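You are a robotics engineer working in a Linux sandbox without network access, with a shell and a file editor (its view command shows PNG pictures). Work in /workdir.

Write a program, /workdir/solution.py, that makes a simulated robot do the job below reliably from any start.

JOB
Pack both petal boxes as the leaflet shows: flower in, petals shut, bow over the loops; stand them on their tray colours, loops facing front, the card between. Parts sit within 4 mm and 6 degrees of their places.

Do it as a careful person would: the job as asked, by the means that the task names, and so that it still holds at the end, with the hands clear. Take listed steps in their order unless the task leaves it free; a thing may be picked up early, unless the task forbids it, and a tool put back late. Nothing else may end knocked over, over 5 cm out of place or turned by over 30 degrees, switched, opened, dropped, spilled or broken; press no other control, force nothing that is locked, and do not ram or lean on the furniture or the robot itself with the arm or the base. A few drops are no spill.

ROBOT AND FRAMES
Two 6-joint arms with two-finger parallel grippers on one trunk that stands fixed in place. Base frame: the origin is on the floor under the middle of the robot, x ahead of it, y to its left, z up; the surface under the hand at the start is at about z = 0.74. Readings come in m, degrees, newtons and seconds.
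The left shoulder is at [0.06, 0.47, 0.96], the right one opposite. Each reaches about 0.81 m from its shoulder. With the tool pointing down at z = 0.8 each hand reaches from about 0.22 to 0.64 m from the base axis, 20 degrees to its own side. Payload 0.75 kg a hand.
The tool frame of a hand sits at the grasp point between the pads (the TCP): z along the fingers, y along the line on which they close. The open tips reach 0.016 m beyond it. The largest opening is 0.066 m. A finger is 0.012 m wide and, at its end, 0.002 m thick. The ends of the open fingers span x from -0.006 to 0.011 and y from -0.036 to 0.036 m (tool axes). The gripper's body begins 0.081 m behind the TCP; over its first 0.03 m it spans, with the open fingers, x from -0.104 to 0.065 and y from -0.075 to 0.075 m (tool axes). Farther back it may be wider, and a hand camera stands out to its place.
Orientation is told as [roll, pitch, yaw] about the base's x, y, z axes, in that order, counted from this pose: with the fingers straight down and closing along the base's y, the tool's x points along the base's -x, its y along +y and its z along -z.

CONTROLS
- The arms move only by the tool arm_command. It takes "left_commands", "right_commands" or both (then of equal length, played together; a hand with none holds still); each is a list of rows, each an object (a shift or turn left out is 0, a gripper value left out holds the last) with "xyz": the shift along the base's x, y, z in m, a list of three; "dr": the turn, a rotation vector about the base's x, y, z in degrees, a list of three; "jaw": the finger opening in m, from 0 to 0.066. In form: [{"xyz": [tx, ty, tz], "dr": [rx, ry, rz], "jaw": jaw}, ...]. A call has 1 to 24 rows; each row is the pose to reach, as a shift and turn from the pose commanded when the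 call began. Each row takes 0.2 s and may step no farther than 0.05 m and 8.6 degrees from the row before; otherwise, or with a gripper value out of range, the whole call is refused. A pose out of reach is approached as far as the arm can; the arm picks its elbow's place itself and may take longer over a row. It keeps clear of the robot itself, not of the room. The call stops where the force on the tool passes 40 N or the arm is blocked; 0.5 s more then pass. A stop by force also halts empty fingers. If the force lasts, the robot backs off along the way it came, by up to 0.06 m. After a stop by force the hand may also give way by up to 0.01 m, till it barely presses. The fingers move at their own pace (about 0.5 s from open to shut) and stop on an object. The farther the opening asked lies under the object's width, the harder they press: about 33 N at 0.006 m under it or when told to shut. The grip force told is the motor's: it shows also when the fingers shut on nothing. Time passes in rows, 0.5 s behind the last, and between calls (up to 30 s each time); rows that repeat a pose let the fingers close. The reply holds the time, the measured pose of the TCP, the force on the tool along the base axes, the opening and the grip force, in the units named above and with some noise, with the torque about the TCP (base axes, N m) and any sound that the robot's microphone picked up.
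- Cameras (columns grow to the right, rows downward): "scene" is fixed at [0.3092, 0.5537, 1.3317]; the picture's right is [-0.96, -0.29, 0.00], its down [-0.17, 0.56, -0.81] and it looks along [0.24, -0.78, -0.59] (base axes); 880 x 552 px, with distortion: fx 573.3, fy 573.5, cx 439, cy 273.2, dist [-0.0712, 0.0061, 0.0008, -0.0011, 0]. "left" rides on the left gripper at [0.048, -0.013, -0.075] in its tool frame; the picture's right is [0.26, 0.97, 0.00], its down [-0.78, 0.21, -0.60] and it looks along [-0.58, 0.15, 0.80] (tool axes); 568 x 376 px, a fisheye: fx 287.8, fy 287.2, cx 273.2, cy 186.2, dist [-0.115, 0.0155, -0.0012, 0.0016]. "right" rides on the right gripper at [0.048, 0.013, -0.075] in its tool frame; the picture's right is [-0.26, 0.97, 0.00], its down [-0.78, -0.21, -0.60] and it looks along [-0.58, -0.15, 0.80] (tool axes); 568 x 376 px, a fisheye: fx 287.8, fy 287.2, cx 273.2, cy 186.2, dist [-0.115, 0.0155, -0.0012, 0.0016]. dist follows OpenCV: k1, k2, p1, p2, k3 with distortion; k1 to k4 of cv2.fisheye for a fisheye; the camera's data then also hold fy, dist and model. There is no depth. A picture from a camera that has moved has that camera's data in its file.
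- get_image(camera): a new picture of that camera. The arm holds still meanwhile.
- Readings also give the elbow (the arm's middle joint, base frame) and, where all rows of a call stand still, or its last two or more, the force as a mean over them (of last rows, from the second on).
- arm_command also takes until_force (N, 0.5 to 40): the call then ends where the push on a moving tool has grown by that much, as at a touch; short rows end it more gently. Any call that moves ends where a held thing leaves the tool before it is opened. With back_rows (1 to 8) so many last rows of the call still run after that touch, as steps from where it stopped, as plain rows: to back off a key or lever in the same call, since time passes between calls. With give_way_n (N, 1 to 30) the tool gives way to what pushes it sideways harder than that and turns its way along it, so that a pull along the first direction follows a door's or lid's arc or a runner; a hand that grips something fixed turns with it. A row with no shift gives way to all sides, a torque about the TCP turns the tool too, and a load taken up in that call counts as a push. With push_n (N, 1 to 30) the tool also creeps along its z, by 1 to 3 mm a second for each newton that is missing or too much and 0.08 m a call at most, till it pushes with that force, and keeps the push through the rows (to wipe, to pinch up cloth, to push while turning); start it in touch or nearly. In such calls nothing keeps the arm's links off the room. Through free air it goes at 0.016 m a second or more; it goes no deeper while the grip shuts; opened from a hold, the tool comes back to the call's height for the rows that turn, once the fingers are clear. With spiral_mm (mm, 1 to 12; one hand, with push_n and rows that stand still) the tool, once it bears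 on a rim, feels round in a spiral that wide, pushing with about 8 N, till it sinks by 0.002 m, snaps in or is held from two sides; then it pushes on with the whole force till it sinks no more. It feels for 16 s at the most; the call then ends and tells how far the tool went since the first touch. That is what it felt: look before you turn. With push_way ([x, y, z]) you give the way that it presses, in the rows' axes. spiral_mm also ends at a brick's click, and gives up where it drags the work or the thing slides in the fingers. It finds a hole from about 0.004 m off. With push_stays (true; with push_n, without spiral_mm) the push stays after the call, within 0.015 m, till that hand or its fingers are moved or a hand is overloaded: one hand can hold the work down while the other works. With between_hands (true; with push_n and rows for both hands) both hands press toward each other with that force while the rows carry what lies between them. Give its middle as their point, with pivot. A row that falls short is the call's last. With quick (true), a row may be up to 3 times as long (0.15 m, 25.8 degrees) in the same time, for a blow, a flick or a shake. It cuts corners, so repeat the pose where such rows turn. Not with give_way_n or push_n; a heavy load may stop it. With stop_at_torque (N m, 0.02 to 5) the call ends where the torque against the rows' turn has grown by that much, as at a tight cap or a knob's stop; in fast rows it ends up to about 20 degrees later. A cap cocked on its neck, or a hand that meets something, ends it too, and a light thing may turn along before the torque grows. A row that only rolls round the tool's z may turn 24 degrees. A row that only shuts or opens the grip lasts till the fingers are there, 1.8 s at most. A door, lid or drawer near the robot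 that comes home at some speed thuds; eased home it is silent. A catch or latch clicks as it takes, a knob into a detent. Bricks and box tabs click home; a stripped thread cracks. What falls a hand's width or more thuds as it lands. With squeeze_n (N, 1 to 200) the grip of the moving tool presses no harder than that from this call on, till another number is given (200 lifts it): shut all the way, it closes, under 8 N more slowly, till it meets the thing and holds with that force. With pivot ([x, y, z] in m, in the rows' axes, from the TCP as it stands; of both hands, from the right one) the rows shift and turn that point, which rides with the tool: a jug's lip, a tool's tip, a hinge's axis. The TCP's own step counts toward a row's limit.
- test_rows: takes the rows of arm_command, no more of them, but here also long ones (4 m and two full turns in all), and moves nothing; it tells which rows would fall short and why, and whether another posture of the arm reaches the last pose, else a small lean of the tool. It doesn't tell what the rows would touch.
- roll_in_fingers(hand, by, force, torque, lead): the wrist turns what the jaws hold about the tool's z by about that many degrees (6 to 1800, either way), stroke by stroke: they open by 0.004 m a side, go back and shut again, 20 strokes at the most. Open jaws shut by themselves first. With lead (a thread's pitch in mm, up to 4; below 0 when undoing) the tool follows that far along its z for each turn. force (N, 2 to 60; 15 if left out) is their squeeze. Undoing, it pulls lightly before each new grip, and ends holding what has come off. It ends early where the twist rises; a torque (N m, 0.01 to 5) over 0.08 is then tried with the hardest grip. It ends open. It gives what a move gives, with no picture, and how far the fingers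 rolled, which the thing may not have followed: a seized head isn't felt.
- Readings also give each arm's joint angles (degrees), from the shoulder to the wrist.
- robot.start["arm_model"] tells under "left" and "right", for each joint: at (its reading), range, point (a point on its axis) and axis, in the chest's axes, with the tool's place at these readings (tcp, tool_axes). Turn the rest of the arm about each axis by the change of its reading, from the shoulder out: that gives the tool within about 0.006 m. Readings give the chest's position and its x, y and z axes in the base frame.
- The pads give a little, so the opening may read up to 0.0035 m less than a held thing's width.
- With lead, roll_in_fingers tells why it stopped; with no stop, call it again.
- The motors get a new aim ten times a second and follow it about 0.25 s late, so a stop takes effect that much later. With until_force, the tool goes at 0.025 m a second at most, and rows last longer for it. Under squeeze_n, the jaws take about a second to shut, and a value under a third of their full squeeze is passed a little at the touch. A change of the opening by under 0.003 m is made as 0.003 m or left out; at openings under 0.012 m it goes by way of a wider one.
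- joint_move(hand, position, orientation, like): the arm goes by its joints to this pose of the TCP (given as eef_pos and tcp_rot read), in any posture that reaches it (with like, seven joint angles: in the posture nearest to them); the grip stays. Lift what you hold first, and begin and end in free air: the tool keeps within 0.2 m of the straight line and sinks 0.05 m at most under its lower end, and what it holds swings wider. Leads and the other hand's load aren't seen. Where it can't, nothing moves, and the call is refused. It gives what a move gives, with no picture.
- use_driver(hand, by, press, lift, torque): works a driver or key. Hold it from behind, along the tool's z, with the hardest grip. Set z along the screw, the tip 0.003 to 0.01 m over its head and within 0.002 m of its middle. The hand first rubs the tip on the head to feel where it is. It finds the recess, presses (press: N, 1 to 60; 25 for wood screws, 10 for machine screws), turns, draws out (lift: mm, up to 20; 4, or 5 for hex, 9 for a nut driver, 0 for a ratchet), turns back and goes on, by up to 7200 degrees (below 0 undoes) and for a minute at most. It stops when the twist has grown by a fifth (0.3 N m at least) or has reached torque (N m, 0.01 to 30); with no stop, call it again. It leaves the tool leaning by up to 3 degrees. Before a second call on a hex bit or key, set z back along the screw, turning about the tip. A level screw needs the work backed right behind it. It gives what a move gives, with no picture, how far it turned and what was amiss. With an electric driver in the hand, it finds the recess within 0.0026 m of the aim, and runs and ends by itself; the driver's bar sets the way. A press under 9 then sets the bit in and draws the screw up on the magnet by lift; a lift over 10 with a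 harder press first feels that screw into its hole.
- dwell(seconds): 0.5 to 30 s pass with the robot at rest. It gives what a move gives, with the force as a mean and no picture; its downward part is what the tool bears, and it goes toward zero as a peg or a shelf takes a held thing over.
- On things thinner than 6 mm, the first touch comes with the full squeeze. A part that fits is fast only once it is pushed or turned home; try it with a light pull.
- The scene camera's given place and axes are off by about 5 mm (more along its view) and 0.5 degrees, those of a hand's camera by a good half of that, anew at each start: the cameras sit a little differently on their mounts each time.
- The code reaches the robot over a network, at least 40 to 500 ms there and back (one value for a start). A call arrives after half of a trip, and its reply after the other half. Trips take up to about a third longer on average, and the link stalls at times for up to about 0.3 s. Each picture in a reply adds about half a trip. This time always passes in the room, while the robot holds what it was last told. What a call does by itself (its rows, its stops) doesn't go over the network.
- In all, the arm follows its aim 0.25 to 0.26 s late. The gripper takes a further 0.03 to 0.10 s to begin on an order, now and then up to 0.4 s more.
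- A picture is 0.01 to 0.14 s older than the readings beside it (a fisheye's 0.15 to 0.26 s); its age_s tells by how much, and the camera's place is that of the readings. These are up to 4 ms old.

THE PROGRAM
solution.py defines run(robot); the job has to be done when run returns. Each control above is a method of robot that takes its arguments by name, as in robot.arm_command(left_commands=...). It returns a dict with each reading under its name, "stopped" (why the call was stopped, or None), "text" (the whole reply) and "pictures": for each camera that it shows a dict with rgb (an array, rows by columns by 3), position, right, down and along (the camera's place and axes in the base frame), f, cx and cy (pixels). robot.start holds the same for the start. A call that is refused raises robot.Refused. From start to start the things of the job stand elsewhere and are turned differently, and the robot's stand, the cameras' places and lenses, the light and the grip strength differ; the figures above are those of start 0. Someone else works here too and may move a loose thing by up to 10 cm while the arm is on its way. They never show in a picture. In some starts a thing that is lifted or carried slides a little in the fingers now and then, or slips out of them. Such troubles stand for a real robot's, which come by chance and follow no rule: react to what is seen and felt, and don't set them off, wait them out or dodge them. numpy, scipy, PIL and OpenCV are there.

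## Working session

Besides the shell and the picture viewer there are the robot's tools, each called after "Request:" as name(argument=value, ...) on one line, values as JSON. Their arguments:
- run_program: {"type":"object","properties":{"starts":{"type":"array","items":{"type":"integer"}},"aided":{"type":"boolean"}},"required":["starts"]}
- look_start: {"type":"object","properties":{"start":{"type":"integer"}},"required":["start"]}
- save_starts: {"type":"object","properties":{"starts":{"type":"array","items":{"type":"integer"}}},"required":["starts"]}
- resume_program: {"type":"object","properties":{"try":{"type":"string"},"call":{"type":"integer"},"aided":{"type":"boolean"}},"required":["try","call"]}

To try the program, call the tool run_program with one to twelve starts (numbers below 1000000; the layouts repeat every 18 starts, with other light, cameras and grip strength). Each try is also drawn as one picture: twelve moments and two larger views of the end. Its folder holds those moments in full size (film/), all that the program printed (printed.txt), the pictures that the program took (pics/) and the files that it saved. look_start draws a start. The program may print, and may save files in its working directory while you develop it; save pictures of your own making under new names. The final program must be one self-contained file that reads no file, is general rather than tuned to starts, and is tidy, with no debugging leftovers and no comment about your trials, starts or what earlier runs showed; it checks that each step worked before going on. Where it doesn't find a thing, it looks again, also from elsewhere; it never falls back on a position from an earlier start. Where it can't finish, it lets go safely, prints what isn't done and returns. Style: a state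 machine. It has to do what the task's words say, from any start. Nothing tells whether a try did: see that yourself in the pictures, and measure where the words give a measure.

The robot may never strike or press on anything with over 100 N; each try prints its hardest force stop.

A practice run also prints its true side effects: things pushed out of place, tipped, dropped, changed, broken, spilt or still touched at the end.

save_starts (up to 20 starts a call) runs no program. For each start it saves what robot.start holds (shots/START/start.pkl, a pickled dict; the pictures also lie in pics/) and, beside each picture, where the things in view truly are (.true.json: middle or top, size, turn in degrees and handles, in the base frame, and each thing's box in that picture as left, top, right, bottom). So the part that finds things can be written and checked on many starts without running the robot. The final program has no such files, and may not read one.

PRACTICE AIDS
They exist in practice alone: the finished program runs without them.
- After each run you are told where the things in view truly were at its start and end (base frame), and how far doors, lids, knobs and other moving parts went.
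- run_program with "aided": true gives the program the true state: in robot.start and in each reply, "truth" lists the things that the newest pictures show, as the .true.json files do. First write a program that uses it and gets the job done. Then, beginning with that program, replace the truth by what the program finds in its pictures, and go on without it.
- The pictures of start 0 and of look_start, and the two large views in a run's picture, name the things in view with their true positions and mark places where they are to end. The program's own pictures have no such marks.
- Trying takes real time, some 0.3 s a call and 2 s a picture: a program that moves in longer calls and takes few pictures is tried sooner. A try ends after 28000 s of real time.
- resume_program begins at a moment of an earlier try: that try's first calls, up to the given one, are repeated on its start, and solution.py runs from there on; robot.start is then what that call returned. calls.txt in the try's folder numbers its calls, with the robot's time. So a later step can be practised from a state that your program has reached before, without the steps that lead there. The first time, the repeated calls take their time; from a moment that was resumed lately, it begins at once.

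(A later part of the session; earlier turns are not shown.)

```bash
cd /workdir && wc -l src/* && cat mk.sh && ls dev tmp | head -100 && ls runs | tail -20
```

```text
   310 src/a_core.py
   755 src/b_vision.py
   385 src/c_moves.py
   766 src/d_job.py
    95 src/e_run.py
  2311 total
#!/bin/bash
# ./mk.sh dev/eN.py -> experiment ; ./mk.sh -> final
cd /workdir
if [ -n "$1" ]; then cat src/*.py dev/x.py "$@" > solution.py; else cat src/*.py > solution.py; fi
python3 -c "import ast;ast.parse(open('solution.py').read())"
dev:
all.py
e1.py
e15.py
e16.py
e17.py
e19.py
e2.py
e20.py
e21.py
e22.py
e23.py
e24.py
e25.py
e26.py
e27.py
e28.py
e29.py
e3.py
e30.py
e31.py
e32.py
e34.py
e35.py
e36.py
e37.py
e38.py
e39.py
e4.py
e40.py
e41.py
e42.py
e43.py
e44.py
e45.py
e48.py
e5.py
e50.py
e51.py
e52.py
e53.py
e54.py
e55.py
e6.py
e7.py
e8.py
e9.py
fitbox.py
geo.py
k.py
kin.py
lib.py
rb.py
sheet.py
sum.sh
t1.py
t2.py
vis.py
w.py
x.py

tmp:
D.pkl
G.pkl
a1.py
a2.py
a3.py
a4.py
a5.py
a6.py
a7.py
a8.py
a9.py
b1.py
b2.py
b3.py
boxz.npy
c1.py
c2.py
camtruth.py
ct_49_112.pkl
ct_49_113.pkl
ct_49_114.pkl
ct_49_115.pkl
ct_49_116.pkl
ct_49_122.pkl
e1.py
ed.py
edit.py
edit1.py
edit2.py
edit3.py
f1.py
f1006.png
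f2.py
f3.py
f4.py
f5.py
fix1.py
fp.pkl
068_start195
068_start197
069_start1000
069_start1001
069_start1002
069_start1003
069_start1004
069_start1005
069_start1006
069_start1007
069_start1008
069_start1009
069_start1010
069_start1011
070_start1004
070_start1006
071_start1006
072_start1004
073_start1006
074_start1006
```

```bash
cd /workdir && cat src/a_core.py
```

```text
from collections import Counter, namedtuple
from enum import Enum

import cv2
import numpy as np
from scipy.interpolate import CubicSpline, PchipInterpolator
from scipy.spatial import cKDTree

# Lengths are in m and angles in degrees unless a name or a comment says otherwise.
TABLE = 0.74
UP = np.array([0.0, 0.0, 1.0])
SIDE = {"left": -1, "right": 1}
OTHER = {"left": "right", "right": "left"}
OPEN = 0.066


class Trouble(Exception):
    """A step did not come out as it should."""


# ---------------------------------------------------------------- geometry

def turn(vector):
    return cv2.Rodrigues(np.radians(np.asarray(vector, float)))[0]


def turn_of(R):
    sine = np.array([R[2, 1] - R[1, 2], R[0, 2] - R[2, 0], R[1, 0] - R[0, 1]]) / 2
    size, cosine = np.linalg.norm(sine), (np.trace(R) - 1) / 2
    if size < 1e-7:
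        return np.degrees(cv2.Rodrigues(R)[0].ravel())
    return sine / size * np.degrees(np.arctan2(size, cosine))


def Rz(angle):
    c, s = np.cos(np.radians(angle)), np.sin(np.radians(angle))
    return np.array([[c, -s, 0], [s, c, 0], [0, 0, 1]])


def Ry(angle):
    c, s = np.cos(np.radians(angle)), np.sin(np.radians(angle))
    return np.array([[c, 0, s], [0, 1, 0], [-s, 0, c]])


def wrap(angle, period=360):
    return (angle + period / 2) % period - period / 2


def heading(vector):
    return np.degrees(np.arctan2(vector[1], vector[0]))


def squared(M):
    u, _, v = np.linalg.svd(M)
    return u @ v


DOWN = np.diag([-1.0, 1.0, -1.0])


def from_rpy(rpy):
    return Rz(rpy[2]) @ Ry(rpy[1]) @ turn([rpy[0], 0, 0]) @ DOWN


def to_rpy(R):
    M = R @ DOWN
    return np.degrees([np.arctan2(M[2, 1], M[2, 2]), -np.arcsin(np.clip(M[2, 0], -1, 1)),
                       np.arctan2(M[1, 0], M[0, 0])])


def pointing(toward, tilt, roll=0.0):
    """Tool axes with the fingers leaning by tilt toward a heading; at roll 0 the camera is underneath."""
    return Rz(toward) @ Ry(-tilt) @ Rz(roll) @ DOWN


# ---------------------------------------------------------------- the arms

UPPER_ARM, ELBOW_BEND, FOREARM, HAND = 0.3059, 11.31, 0.3, 0.2
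JOINT_LOW = np.array([-170, -100, 22, -170, -102, -172])
JOINT_HIGH = np.array([170, 68, 172, 170, 122, 172])
TIP = np.array([0.0037, 0.0, 0.016])    # middle of the fingers' ends, tool frame


def shoulder(hand):
    return np.array([0.06, -0.47 * SIDE[hand], 0.96])


def links(hand, q):
    """Elbow, wrist and the tool's axes."""
    s = SIDE[hand]
    base = Rz(s * q[0])
    fore = base @ Ry(q[1] + q[2])
    elbow = shoulder(hand) + UPPER_ARM * (base @ Ry(q[1] + ELBOW_BEND))[:, 2]
    return elbow, elbow + FOREARM * fore[:, 2], fore @ Rz(s * q[3]) @ Ry(q[4]) @ Rz(s * q[5])


def forward(hand, q):
    _, wrist, R = links(hand, q)
    return wrist + HAND * R[:, 2], R


def postures(hand, p, R):
    """The joint angles, for both ways of the wrist, that put the tool at this pose."""
    s = SIDE[hand]
    w = p - HAND * R[:, 2] - shoulder(hand)
    d = np.linalg.norm(w)
    if not 0.05 < d < UPPER_ARM + FOREARM:
        return []
    bend = np.degrees(np.arccos((d * d - UPPER_ARM ** 2 - FOREARM ** 2) / (2 * UPPER_ARM * FOREARM)))
    lean = np.degrees(np.arccos(w[2] / d) - np.arccos((d * d + UPPER_ARM ** 2 - FOREARM ** 2) / (2 * UPPER_ARM * d)))
    M = (Rz(heading(w)) @ Ry(lean + bend)).T @ R
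    a, b, c = heading(M[:, 2]), np.degrees(np.arccos(np.clip(M[2, 2], -1, 1))), heading([-M[2, 0], M[2, 1]])
    arm = [s * heading(w), lean - ELBOW_BEND, bend + ELBOW_BEND]
    return [np.array(arm + [s * a, b, s * c]), np.array(arm + [wrap(s * a + 180), -b, wrap(s * c + 180)])]


def nearest_posture(hand, p, R, near):
    found = [near + wrap(q - near) for q in postures(hand, p, R)]
    return min(found, key=lambda q: np.abs(q - near).sum()) if found else None


def within_limits(q):
    return q is not None and bool(np.all(q > JOINT_LOW) and np.all(q < JOINT_HIGH))


def between(start, end, step, angle_step):
    """Poses along a straight line, without the first."""
    spin = turn_of(end[1] @ start[1].T)
    n = max(1, int(np.ceil(max(np.linalg.norm(end[0] - start[0]) / step, np.linalg.norm(spin) / angle_step))))
    return [(start[0] + (end[0] - start[0]) * i / n, turn(spin * i / n) @ start[1]) for i in range(1, n + 1)]


class Arm:
    """One arm, with a model of its joints' sag and friction that learns from every free move."""

    def __init__(self, hand, reading):
        self.hand = hand
        self.offset = np.zeros(6)          # true joint angles less the readings
        self.learnt = np.zeros((2, 6))     # extra lag of each joint, going down and going up
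        self.read(reading)
        self.command = self.read_pose

    def read(self, reading):
        hand = self.hand
        self.read_pose = np.array(reading[hand + "_eef_pos"]), from_rpy(reading[hand + "_tcp_rot"])
        told = np.delete(reading[hand + "_joint angles"], 2)
        q = nearest_posture(hand, *self.read_pose, told)
        self.q = q if q is not None and np.abs(q - told).max() < 0.5 else told
        self.width = reading[hand + "_gripper_width"]
        self.force = np.array(reading[hand + "_wrist_force"])

    @property
    def pose(self):
        return forward(self.hand, self.q + self.offset)

    def lag(self, q, way):
        """How far each joint stays from its command while it moves in this way (-1 to 1)."""
        s = SIDE[self.hand]
        elbow, wrist, R = links(self.hand, q)
        out, fore = Rz(s * q[0])[:, 0], (wrist - elbow) / FOREARM
        at_elbow = out @ (0.39 * fore + 0.09 * R[:, 2])
        at_shoulder = at_elbow + 2 * out @ (elbow - shoulder(self.hand))
        weight = np.cross(R[:, 2], -UP)
        pitch_axis = R @ Rz(-s * q[5])[:, 1]
        sag = np.array([0, 1.48 * at_shoulder, 1.27 * at_elbow, 0.65 * s * fore @ weight, 0.3 * pitch_axis @ weight, 0])
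        friction = np.array([0.16, 0.17 + 0.87 * abs(at_shoulder), 0.48, 0.17, 0.2, 0.18])
        idle = np.array([0, -0.18, 0, 0, 0, 0]) * (1 - way * way)
        return sag + idle - friction * way + self.learnt[0] * (1 - way) / 2 + self.learnt[1] * (1 + way) / 2

    def joint_path(self, poses, q=None):
        """True joint angles along the poses, or None where the arm cannot follow them."""
        q = self.q + self.offset if q is None else q
        path = []
        for p, R in poses:
            nxt = nearest_posture(self.hand, p, R, q)
            if not within_limits(nxt) or np.abs(nxt - q).max() > 35:
                return None
            path.append(nxt)
            q = nxt
        return path

    def commands(self, path):
        """The poses to command so that the joints run along the path, and the way in which each ends."""
        last, way, out = self.q, np.zeros(6), []
        for true in path:
            q = true - self.offset
            if np.abs(q - last).max() > 1e-6:
                way = np.tanh((q - last) / 0.04)
            out.append(forward(self.hand, q - self.lag(q, way)))
            last = q
        return out, way

    def learn(self, goal, way):
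        miss = self.q + self.offset - goal
        if np.abs(miss).max() < 2.5:
            for side, moved in enumerate((way < -0.7, way > 0.7)):
                self.learnt[side] += 0.35 * np.clip(miss, -0.6, 0.6) * moved


class Arms:
    """Moves both arms by true poses."""

    def __init__(self, robot):
        self.robot = robot
        self.arm = {hand: Arm(hand, robot.start) for hand in SIDE}

    def __getitem__(self, hand):
        return self.arm[hand]

    def take(self, reply):
        for arm in self.arm.values():
            arm.read(reply)
        return reply

    def send(self, rows, **options):
        """Command rows of (position, axes, jaw) for each hand; gives the reason for a stop, or None."""
        count = max(len(r) for r in rows.values())
        for first in range(0, count, 24):
            call, ends = {}, {}
            for hand, poses in rows.items():
                piece = (poses + poses[-1:] * count)[first:min(first + 24, count)]
                p0, R0 = self[hand].command
                call[hand + "_commands"] = [{"xyz": (p - p0).tolist(), "dr": turn_of(R @ R0.T).tolist(),
                                             **({} if jaw is None else {"jaw": float(jaw)})} for p, R, jaw in piece]
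                ends[hand] = piece[-1][:2]
            reply = self.take(self.robot.arm_command(**call, **options))
            stop = reply["stopped"] or next((key for key in reply if "out of reach" in key), None)
            for hand in rows:
                self[hand].command = self[hand].read_pose if stop else ends[hand]
            if stop:
                return stop
        return None

    def play(self, plans, free=True, **options):
        """Run rows of (true joint angles, jaw) for each hand; gives the reason for a stop, or None."""
        rows, ways = {}, {}
        for hand, plan in plans.items():
            poses, ways[hand] = self[hand].commands([q for q, _ in plan])
            rows[hand], last = [], self[hand].command
            for pose, (_, jaw) in zip(poses, plan):
                rows[hand] += [(*piece, jaw) for piece in between(last, pose, 0.048, 8.3)]
                last = pose
        stop = self.send(rows, **options)
        if free and not stop:
            for hand, plan in plans.items():
                self[hand].learn(plan[-1][0], ways[hand])
        return stop

    def roll(self, angles):
        """Turn the command of each hand's last joint by these angles; the other joints stay as they are."""
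        rows = {}
        for hand in angles:
            p, R = self[hand].command
            rows[hand] = [(p, R @ Rz(SIDE[hand] * angle), None) for angle in angles[hand]]
        self.send(rows)

    def shift(self, shifts):
        """Shift each hand's command."""
        self.send({hand: [(self[hand].command[0] + shift, self[hand].command[1], None)]
                   for hand, shift in shifts.items()})

    def relax(self):
        """Command both arms to stay just where they are."""
        self.play({hand: [(arm.q + arm.offset, None)] * 2 for hand, arm in self.arm.items()}, free=False)

    def plan(self, hand, waypoints, step=0.03, angle_step=7.5):
        """Rows along straight lines through waypoints (position, axes) or (position, axes, jaw)."""
        poses, jaws, last = [], [], self[hand].pose
        for point in waypoints:
            line = between(last, point[:2], step, angle_step)
            poses += line
            jaws += [point[2] if len(point) > 2 else None] * len(line)
            last = point[:2]
        path = self[hand].joint_path(poses)
        if path is None:
            raise Trouble(f"the {hand} arm cannot follow a path")
        return list(zip(path, jaws))

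    def settle(self, goals, within=0.0008):
        """Correct small misses of the poses {hand: (position, axes)}, more leniently the longer it takes."""
        for lenience in (0, 0, 0, 0.0005, 0.0008, 0.0012, 0.0016, 0.002):
            off = {hand: goal for hand, goal in goals.items()
                   if np.linalg.norm(self[hand].pose[0] - goal[0]) > within + lenience}
            if not off:
                return
            self.play({hand: self.plan(hand, [goal]) * 2 for hand, goal in off.items()})

    def jaws(self, hands, width, rows=1, **options):
        call = {hand + "_commands": [{"jaw": float(width)}] * rows for hand in hands}
        self.take(self.robot.arm_command(**call, **options))

    def jaw(self, hand, width, rows=1, **options):
        self.jaws([hand], width, rows, **options)
        return self[hand].width

    def rest(self):
        """A hand's picture is older than the readings, so the arm has to have been still for a while."""
        self.take(self.robot.dwell(seconds=0.5))

    def jump(self, hand, q):
        """Go by the joints to these true angles."""
        arm = self[hand]
        told = q - arm.offset
        p, R = forward(hand, told)
        reply = self.take(self.robot.joint_move(hand=hand, position=p.tolist(), orientation=to_rpy(R).tolist(),
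                                                like=np.insert(told, 2, 0.0).tolist()))
        arm.command = arm.read_pose if reply["stopped"] else (p, R)
        return reply["stopped"]
```

```bash
cd /workdir && cat src/c_moves.py
```

```text
# ---------------------------------------------------------------- where a hand can be

ORIGIN = np.zeros(3), np.eye(3)


def at_tip(tip, R):
    """The tool pose that has the fingers' ends at this point."""
    return np.asarray(tip, float) - R @ TIP, R


def tip_of(pose):
    return pose[0] + pose[1] @ TIP


def drawn_back(pose, by):
    return pose[0] - pose[1][:, 2] * by, pose[1]


def raised(pose, by):
    return pose[0] + UP * by, pose[1]


def no_lower(pose, height):
    return raised(pose, max(0.0, height - tip_of(pose)[2]))


def carried(pose, start, end):
    """Where a pose goes that rides on a frame which moves from start to end."""
    spin = end[1] @ start[1].T
    return end[0] + spin @ (pose[0] - start[0]), spin @ pose[1]


HAND_CORNERS = np.array([[x, y * side, z] for x, y, z in (
    (0.03, 0.075, -0.065), (-0.03, 0.075, -0.065), (0.03, 0.075, -0.11), (-0.03, 0.075, -0.11),
    (0.068, 0.03, -0.07), (0.068, 0.03, -0.11), (-0.112, 0.021, -0.1)) for side in (-1, 1)])
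STAND_FRONT, STAND_TOP = 0.179, 0.864       # the robot's own stand, with a margin


def strain(hand, pose):
    """How awkward a pose is for an arm; infinite where the arm cannot take it."""
    found = postures(hand, *pose)
    wrist, corners = pose[0] - HAND * pose[1][:, 2], pose[0] + HAND_CORNERS @ pose[1].T
    if (not found or not within_limits(found[0]) or abs(found[0][5]) > 162 or found[0][4] < 15 or wrist[0] < 0.19
            or np.any((corners[:, 0] < STAND_FRONT) & (corners[:, 2] < STAND_TOP))):
        return np.inf
    stretch = np.linalg.norm(wrist - shoulder(hand))
    return (max(0, stretch - 0.52) / 0.04) ** 2 + (max(0, 0.25 - wrist[0]) / 0.05) ** 2 + (found[0][5] / 160) ** 4


def gap(pose, jaw, points):
    """About how far the hand stays from the points."""
    x, y, z = ((points - pose[0]) @ pose[1]).T
    y, back = np.abs(y) - jaw / 2, TIP[2] - z
    fingers = np.max([-0.0013 - 0.33 * back - x, x - 0.0088 - 0.21 * back, -y, y - 0.002 - 0.39 * back, -back], 0)
    body = np.max([np.abs(x) - 0.027, y - 0.045, 0.071 - back], 0)
    cameras = np.max([x - 0.068, -0.113 - x, y + jaw / 2 - 0.03, np.where(x > 0, 0.085, 0.11) - back], 0)
    return min(fingers.min(), body.min(), cameras.min())


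def crowding(pose, jaw, points):
    room = gap(pose, jaw, points)
    return np.inf if room < 0.002 else (max(0, 0.012 - room) / 0.004) ** 2


def from_line(points, a, b):
    """The level distances of points from the line between a and b."""
    way = (b - a)[:2]
    t = np.clip((points[:, :2] - a[:2]) @ way / (way @ way + 1e-9), 0, 1)
    return np.linalg.norm(points[:, :2] - a[:2] - t[:, None] * way, axis=1)


# ---------------------------------------------------------------- how things are gripped

Grip = namedtuple("Grip", "jaw squeeze widths release radius hang")
GRIPS = {"box": Grip(0.02, 10, (-1, 0.006), 0.02, 0.1, 0.035),
         "shut box": Grip(OPEN, 8, (0.049, 0.058), OPEN, 0.04, 0),
         "loops": Grip(0.026, 10, (-1, 0.007), 0.02, 0.04, 0),
         "flower": Grip(0.056, 6, (0.028, 0.041), 0.047, 0.02, 0),
         "bow": Grip(0.06, 8, (0.02, 0.056), 0.058, 0.03, 0),
         "card": Grip(0.024, 10, (-1, 0.005), 0.016, 0.036, 0.002),
         "tray": Grip(0.042, 10, (0.046, 0.067), 0.042, 0.14, 0)}
PACKED_GRIPS = GRIPS["shut box"], GRIPS["loops"]
# How far a thing's values may be off in the hand: the fingers centre and square it, but it may slide between them.
IN_HAND = {"flower": [0.004, 0.0015, 0.004, 0.1, 0.1, 0.1], "bow": [0.004, 0.0007, 0.004, 2, 1.5, 4],
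           "box": [0.003, 0.001, 0.003, 2, 1.5, 3, 2, 2, 2, 2], "card": [0.005, 0.0003, 0.001, 0.5, 0.5, 4, 0.0001]}
Transfer = namedtuple("Transfer", "cost hand pick goal")
Held = namedtuple("Held", "hand name grip inside")      # inside: the thing's frame in the tool's


def leaning(point, low, axes, leans):
    """Grips about a point, leaning round the line on which the fingers close, with the tips down to low."""
    for R in (axes, axes @ Rz(180)):
        for lean in leans:
            tool = R @ Ry(lean)
            depth = (point[2] - low - 0.005 * abs(np.sin(np.radians(lean)))) / -tool[2, 2]
            yield (lean / 22) ** 2, at_tip(point + tool[:, 2] * depth, tool)


def petal_grips(box, k):
    """Grips on the end of a side petal."""
    (p, R), (origin, axes) = frame(box), petal_frame(k, box[6 + k])
    tip = p + R @ (origin + axes @ [0.0095, 0, 0.044])
    for roll in (90, -90):
        for lean in (0, 12, -12):
            yield (lean / 10) ** 2, at_tip(tip, pointing(box[3] + 90 * k + 180, 15, roll) @ Ry(lean))


def grips(name, values):
    """The poses in which a thing can be taken, each with a cost."""
    kind, (p, R) = kind_of(name), frame(values)
    if kind == "box":
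        for k in (1, 3):
            yield from petal_grips(values, k)
    elif kind == "flower":
        waist, low = (0.015, 0.007) if name == "rose" else (0.008, 0.003)
        for toward in range(0, 180, 30):
            yield from leaning(p + UP * waist, p[2] + low, pointing(toward, 0), (0, 15, -15, 30, -30))
    elif kind == "bow":
        for yaw, extra in ((0, 0), (90, 8)):
            axes = R @ Rz(yaw) @ DOWN
            for cost, pose in leaning(p + UP * 0.006, p[2] + 0.003, axes, (0, 12, -12, 24, -24, 36, -36)):
                yield cost + extra, pose
    elif kind == "card":
        for tilt in (0, 4, -4, 8, -8, 12, -12):
            axes = R @ turn([tilt, 0, 0]) @ DOWN
            for cost, pose in leaning(p + UP * 0.044, p[2] + 0.034, axes, (0, 10, -10, 20, -20, 30, -30)):
                yield cost + (tilt / 4) ** 2, pose
    else:
        for x in POCKET_AT.values():
            for diagonal in (45, -45):
                yield from leaning(p + R @ [x, 0, 0.013], p[2] + 0.008, R @ pointing(diagonal, 0), range(-40, 41, 10))


# The leaflet leans away at the back of the table, and other work lies at its left end.
LEAFLET = np.array([[0.63 + 0.55 * z, y, TABLE + z]
                    for z in np.arange(0.02, 0.27, 0.03) for y in np.arange(-0.24, 0.3, 0.03)])
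OTHER_WORK = np.array([[x, y, TABLE + z]
                       for x in np.arange(0.22, 0.5, 0.02) for y, z in ((0.47, 0.03), (0.5, 0.06), (0.54, 0.06))])


class Hands:
    """Moves the hands round what stands on the table, and takes things from place to place."""

    def __init__(self, robot):
        self.arms = Arms(robot)
        self.eyes = Eyes(robot, self.arms)
        self.world = self.eyes.world
        self.holder = None          # the frame of the card's holder
        self.holding = None
        self.taken_from = None      # the held thing's frame when it was taken
        self.slipped = False        # whether the robot has felt it leave the fingers
        self.packed = set()         # things that have become part of a box

    def points(self, name, values=None):
        """Points on a thing."""
        values = self.world[name] if values is None else values
        if name == "tray":
            return placed(TRAY, *frame(values))[1]
        return np.vstack([shape[1] for shape in looks_of(name, values, UP).values()])

    def obstacles(self, *but):
        known = [self.points(name) for name in THINGS if self.eyes.sightings[name] and name not in (*but, *self.packed)]
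        return np.vstack(known + [LEAFLET, OTHER_WORK] + ([placed(HOLDER, *self.holder)[1]] if self.holder else []))

    def together(self, paths, step=0.02, **options):
        """Move hands through their waypoints."""
        stop = self.arms.play({hand: self.arms.plan(hand, path, step) for hand, path in paths.items()}, **options)
        if stop:
            self.slipped |= "left the tool" in stop
            raise Trouble(f"a move was stopped: {stop}")

    def go(self, hand, *waypoints, **options):
        self.together({hand: waypoints}, **options)

    def hover(self, hand, pose):
        """Stop exactly at a pose in free air."""
        self.go(hand, pose, pose)
        self.arms.settle({hand: pose})

    def feel_down(self, hand, pose, depth):
        """Lower a hand from a pose in small steps, until something stops it or it has gone this deep."""
        stalls, height = 0, self.arms[hand].pose[0][2]
        while stalls < 2 and height > pose[0][2] - depth:
            self.go(hand, (np.r_[pose[0][:2], height - 0.0025], pose[1]), free=False)
            before, height = height, self.arms[hand].pose[0][2]
            stalls = stalls + 1 if before - height < 0.001 else 0

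    def rest_pose(self, hand):
        return at_tip([0.27, -0.45 * SIDE[hand], TABLE + 0.2], pointing(0, 0))

    def park(self, hand):
        if np.linalg.norm(self.arms[hand].pose[0] - self.rest_pose(hand)[0]) > 0.03:
            self.travel(hand, self.rest_pose(hand), alone=False)

    def travel(self, hand, goal, jaw=OPEN, alone=True):
        """Take an empty hand to a pose, over whatever stands between."""
        if alone:
            self.park(OTHER[hand])
        start, points = self.arms[hand].pose, self.obstacles()
        far = np.linalg.norm(start[0] - goal[0]) > 0.06 or np.linalg.norm(turn_of(goal[1] @ start[1].T)) > 25
        if not far:
            return self.go(hand, (*goal, jaw))
        self.eyes.new_posture(hand)
        near = (from_line(points, start[0], goal[0]) < 0.11) & (points[:, 2] < TABLE + 0.11) & (points[:, 0] < 0.63)
        height = max(points[near, 2], default=TABLE) + 0.04
        start = self.arms[hand].pose
        out = drawn_back(start, min(0.05, max(0, height - tip_of(start)[2])))
        ends = [postures(hand, *no_lower(pose, height)) for pose in (out, goal)]
        if not all(ends):
            raise Trouble(f"the {hand} arm cannot rise over the things")
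        a, b = ends[0][0], ends[1][0]
        fine = [no_lower(forward(hand, a + (b - a) * t), height) for t in np.linspace(0, 1, 41)]
        effort = np.cumsum([max(np.linalg.norm(p[0] - q[0]) / 0.038, np.linalg.norm(turn_of(p[1] @ q[1].T)) / 6.8)
                            for p, q in zip(fine, fine[1:])])
        shares = np.interp(np.linspace(0, effort[-1], int(effort[-1]) + 2), np.r_[0, effort], np.linspace(0, 1, 41))
        across = [(*no_lower(forward(hand, a + (b - a) * t), height), jaw) for t in shares]
        self.go(hand, out, across[0][:2], *across, across[-1], (*goal, jaw), step=0.042)

    def look(self, hand, *names):
        """Take a picture with a hand's camera; gives those of the things that show."""
        view = self.eyes.view(hand)
        return [name for name in names if self.eyes.sight(view, name)]

    def carrying_height(self, name, points, a, b):
        """How high the fingers' ends have to be to take a thing over the points that lie between a and b."""
        kind = kind_of(name)
        points = points[points[:, 0] < 0.63]
        away = from_line(points, a, b) - 0.05 * (kind == "box")
        under = max(points[away < GRIPS[kind].radius + 0.012, 2], default=TABLE)
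        beside = max(points[away < 0.12, 2], default=TABLE)
        return max(under + {"box": 0.04, "card": 0.036}.get(kind, 0.007) + GRIPS[kind].hang + 0.014, beside - 0.045)

    def route(self, hand, name, start, end):
        """Waypoints that carry a thing from one tool pose to above another, or None.

        The way is level; where the arm is too stretched for that, it first rises only as far as it must.
        """
        points, lift, a, b = self.obstacles(name), GRIPS[kind_of(name)].hang + 0.02, tip_of(start), tip_of(end)
        level = max(self.carrying_height(name, points, a, b), a[2] + lift, b[2] + lift + 0.005)
        first = max(self.carrying_height(name, points, a, a + (b - a) * 0.3), a[2] + lift)
        spin = heading((end[1] @ start[1].T)[:, 0])
        rest = turn_of(end[1] @ (Rz(spin) @ start[1]).T)
        for low in (level, first):
            for way in (spin, spin - 360 * np.sign(spin)):
                count = int(max(np.linalg.norm((b - a)[:2]) / 0.026, abs(way) / 6.5)) + 1
                poses = [at_tip(np.r_[(a + (b - a) * t)[:2], np.interp(t, [0, 0.2], [low, level])],
                                turn(rest * t) @ Rz(way * t) @ start[1]) for t in np.linspace(0, 1, count + 1)]
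                if (all(strain(hand, pose) < np.inf for pose in poses)
                        and self.arms[hand].joint_path(poses, postures(hand, *poses[0])[0])):
                    return poses
        return None

    def plan(self, name, goals, *hosts):
        """The easiest way to take a thing to one of the goals (cost, frame), or None; hosts are to receive it."""
        values, points = self.world[name], self.obstacles(name, *hosts)
        kind, now = kind_of(name), frame(values)
        jaw, goals = GRIPS[kind].jaw, sorted(goals, key=lambda goal: goal[0])
        picks = []
        for cost, pose in grips(name, values):
            costs = {hand: cost + strain(hand, pose) + 0.2 * strain(hand, drawn_back(pose, 0.08)) for hand in SIDE}
            if min(costs.values()) < np.inf:
                near = crowding(pose, jaw, points)
                picks += [(cost + near, hand, pose) for hand, cost in costs.items()]
        best = Transfer(1e3, None, None, None)
        for cost, hand, pose in sorted(picks, key=lambda pick: pick[0]):
            for extra, goal in goals:
                if cost + extra >= best.cost:
                    break
                place = carried(pose, now, goal)
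                total = cost + extra + strain(hand, place) + np.linalg.norm(turn_of(goal[1] @ now[1].T)) / 200
                if total < best.cost:
                    total += crowding(place, GRIPS[kind].release, points)
                if total < best.cost and (kind == "tray" or self.route(hand, name, pose, place)):
                    best = Transfer(total, hand, pose, goal)
        return best if best.hand else None

    def reach_for(self, name, goals, *hosts):
        """Bring a hand before a thing and look at it there, until it is where the grip was planned for."""
        for _ in range(4):
            transfer = self.plan(name, goals, *hosts)
            if transfer is None:
                self.eyes.lose(name)
                raise Trouble(f"no grip takes the {name} where it is to go")
            before = frame(self.world[name])
            self.travel(transfer.hand, drawn_back(transfer.pick, 0.09 if kind_of(name) in ("box", "tray") else 0.07))
            if not self.look(transfer.hand, name):
                self.eyes.lose(name)
                raise Trouble(f"the {name} is not where it was")
            now = frame(self.world[name])
            if np.linalg.norm(now[0] - before[0]) < 0.012 and np.linalg.norm(turn_of(now[1] @ before[1].T)) < 7:
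                return transfer._replace(pick=carried(transfer.pick, before, now))
        raise Trouble(f"the {name} does not stay in place")

    def close_on(self, name, transfer, grip=None):
        hand, grip = transfer.hand, grip or GRIPS[kind_of(name)]
        before = (*drawn_back(transfer.pick, 0.028), grip.jaw)
        self.go(hand, before, before, before, squeeze_n=grip.squeeze)
        self.go(hand, transfer.pick, step=0.008)
        width = self.arms.jaw(hand, OPEN if name == "tray" else 0, squeeze_n=grip.squeeze)
        if not grip.widths[0] < width < grip.widths[1]:
            self.arms.jaw(hand, grip.jaw)
            raise Trouble(f"the grip on the {name} is {width * 1000:.0f} mm wide")
        self.hold(hand, name, grip)

    def hold(self, hand, name, grip):
        """Note how a thing sits between the fingers."""
        self.taken_from, self.slipped = frame(self.world[name]), False
        p, R = carried(self.taken_from, self.arms[hand].pose, ORIGIN)
        self.holding = Held(hand, name, grip, (p * [1, 0, 1] if grip in PACKED_GRIPS else p, R))

    def still_held(self):
        """The fingers' width tells it, but not for thin card."""
        least = self.holding.grip.widths[0]
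        return self.arms[self.holding.hand].width > least if least > 0 else not self.slipped

    def feel_held(self):
        if not self.still_held():
            raise Trouble(f"the {self.holding.name} has slipped out of the fingers")

    def held_frame(self):
        return carried(self.holding.inside, ORIGIN, self.arms[self.holding.hand].pose)

    def pose_for(self, goal):
        """The tool pose that puts the held thing into this frame."""
        return carried(ORIGIN, self.holding.inside, goal)

    def expect(self, name, where, spread, more=None):
        """Believe a thing to be in this frame, give or take the spread of its six values and of its petals."""
        more = self.world[name][6:] if more is None else more
        self.world.put(name, np.r_[values_of(*where), more],
                       np.r_[spread[:6], [spread[6] if kind_of(name) == "box" else 0.0005] * len(more)])

    def check_held(self, *others):
        """Look how the thing sits in the fingers, and at others; gives whether all of them show."""
        hand, name, _, (p, R) = self.holding
        self.feel_held()
        kind, view = kind_of(name), self.eyes.view(hand)
        seen = [self.eyes.sight(view, other) for other in others]
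        view.in_hand = True
        values = np.r_[values_of(DOWN @ p, DOWN @ R), [0] if kind == "card" else self.world[name][6:]]
        values[[1, 3, 4]] = 0, 90 * np.round(values[3] / 90), 0
        fit = self.eyes.attempt(view, name, values, np.array(IN_HAND[kind]), (24, 16, 10, 6, 4, 3))
        if fit.fitting < 0.5 or fit.in_sight < 0.2:
            return False
        inside = carried(frame(fit.x[self.world.at[name]]), self.world.camera(view, fit.x),
                         mounted(hand, self.world[hand + " mount"]))
        self.holding = self.holding._replace(inside=inside)
        return all(seen)

    def touch_down(self, level):
        """Lower the held thing on to a level, which tells how deep it hangs in the fingers, and raise it again."""
        hand = self.holding.hand
        pose = self.arms[hand].pose
        start = raised(pose, level + 0.009 - self.held_frame()[0][2])
        self.go(hand, start)
        self.feel_down(hand, start, 0.016)
        p, R = self.held_frame()
        self.holding = self.holding._replace(inside=carried((np.r_[p[:2], level], R), self.arms[hand].pose, ORIGIN))
        self.go(hand, raised(self.arms[hand].pose, 0.006), pose, free=False)

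    def carry(self, goal):
        """Lift the held thing and bring it over its goal."""
        hand, name = self.holding[:2]
        route = self.route(hand, name, self.arms[hand].pose, self.pose_for(goal))
        if route is None:
            raise Trouble(f"the {name} cannot be carried to its goal")
        self.eyes.loose.discard(name)
        self.go(hand, route[0], step=0.012)
        self.feel_held()
        self.eyes.new_posture(hand)
        self.go(hand, *route, step=0.035)
        self.feel_held()

    def let_go(self, spread):
        """Open the fingers, draw the hand back and expect the thing where it was let go."""
        hand, name, grip, _ = self.holding
        kind, where = kind_of(name), self.held_frame()
        self.arms.jaw(hand, grip.release)
        self.holding = None
        pose = self.arms[hand].pose
        self.go(hand, drawn_back(pose, 0.03), step=0.01)
        self.go(hand, (*drawn_back(pose, 0.09 if kind in ("box", "tray") else 0.07), OPEN), squeeze_n=200)
        self.expect(name, where, spread)
```

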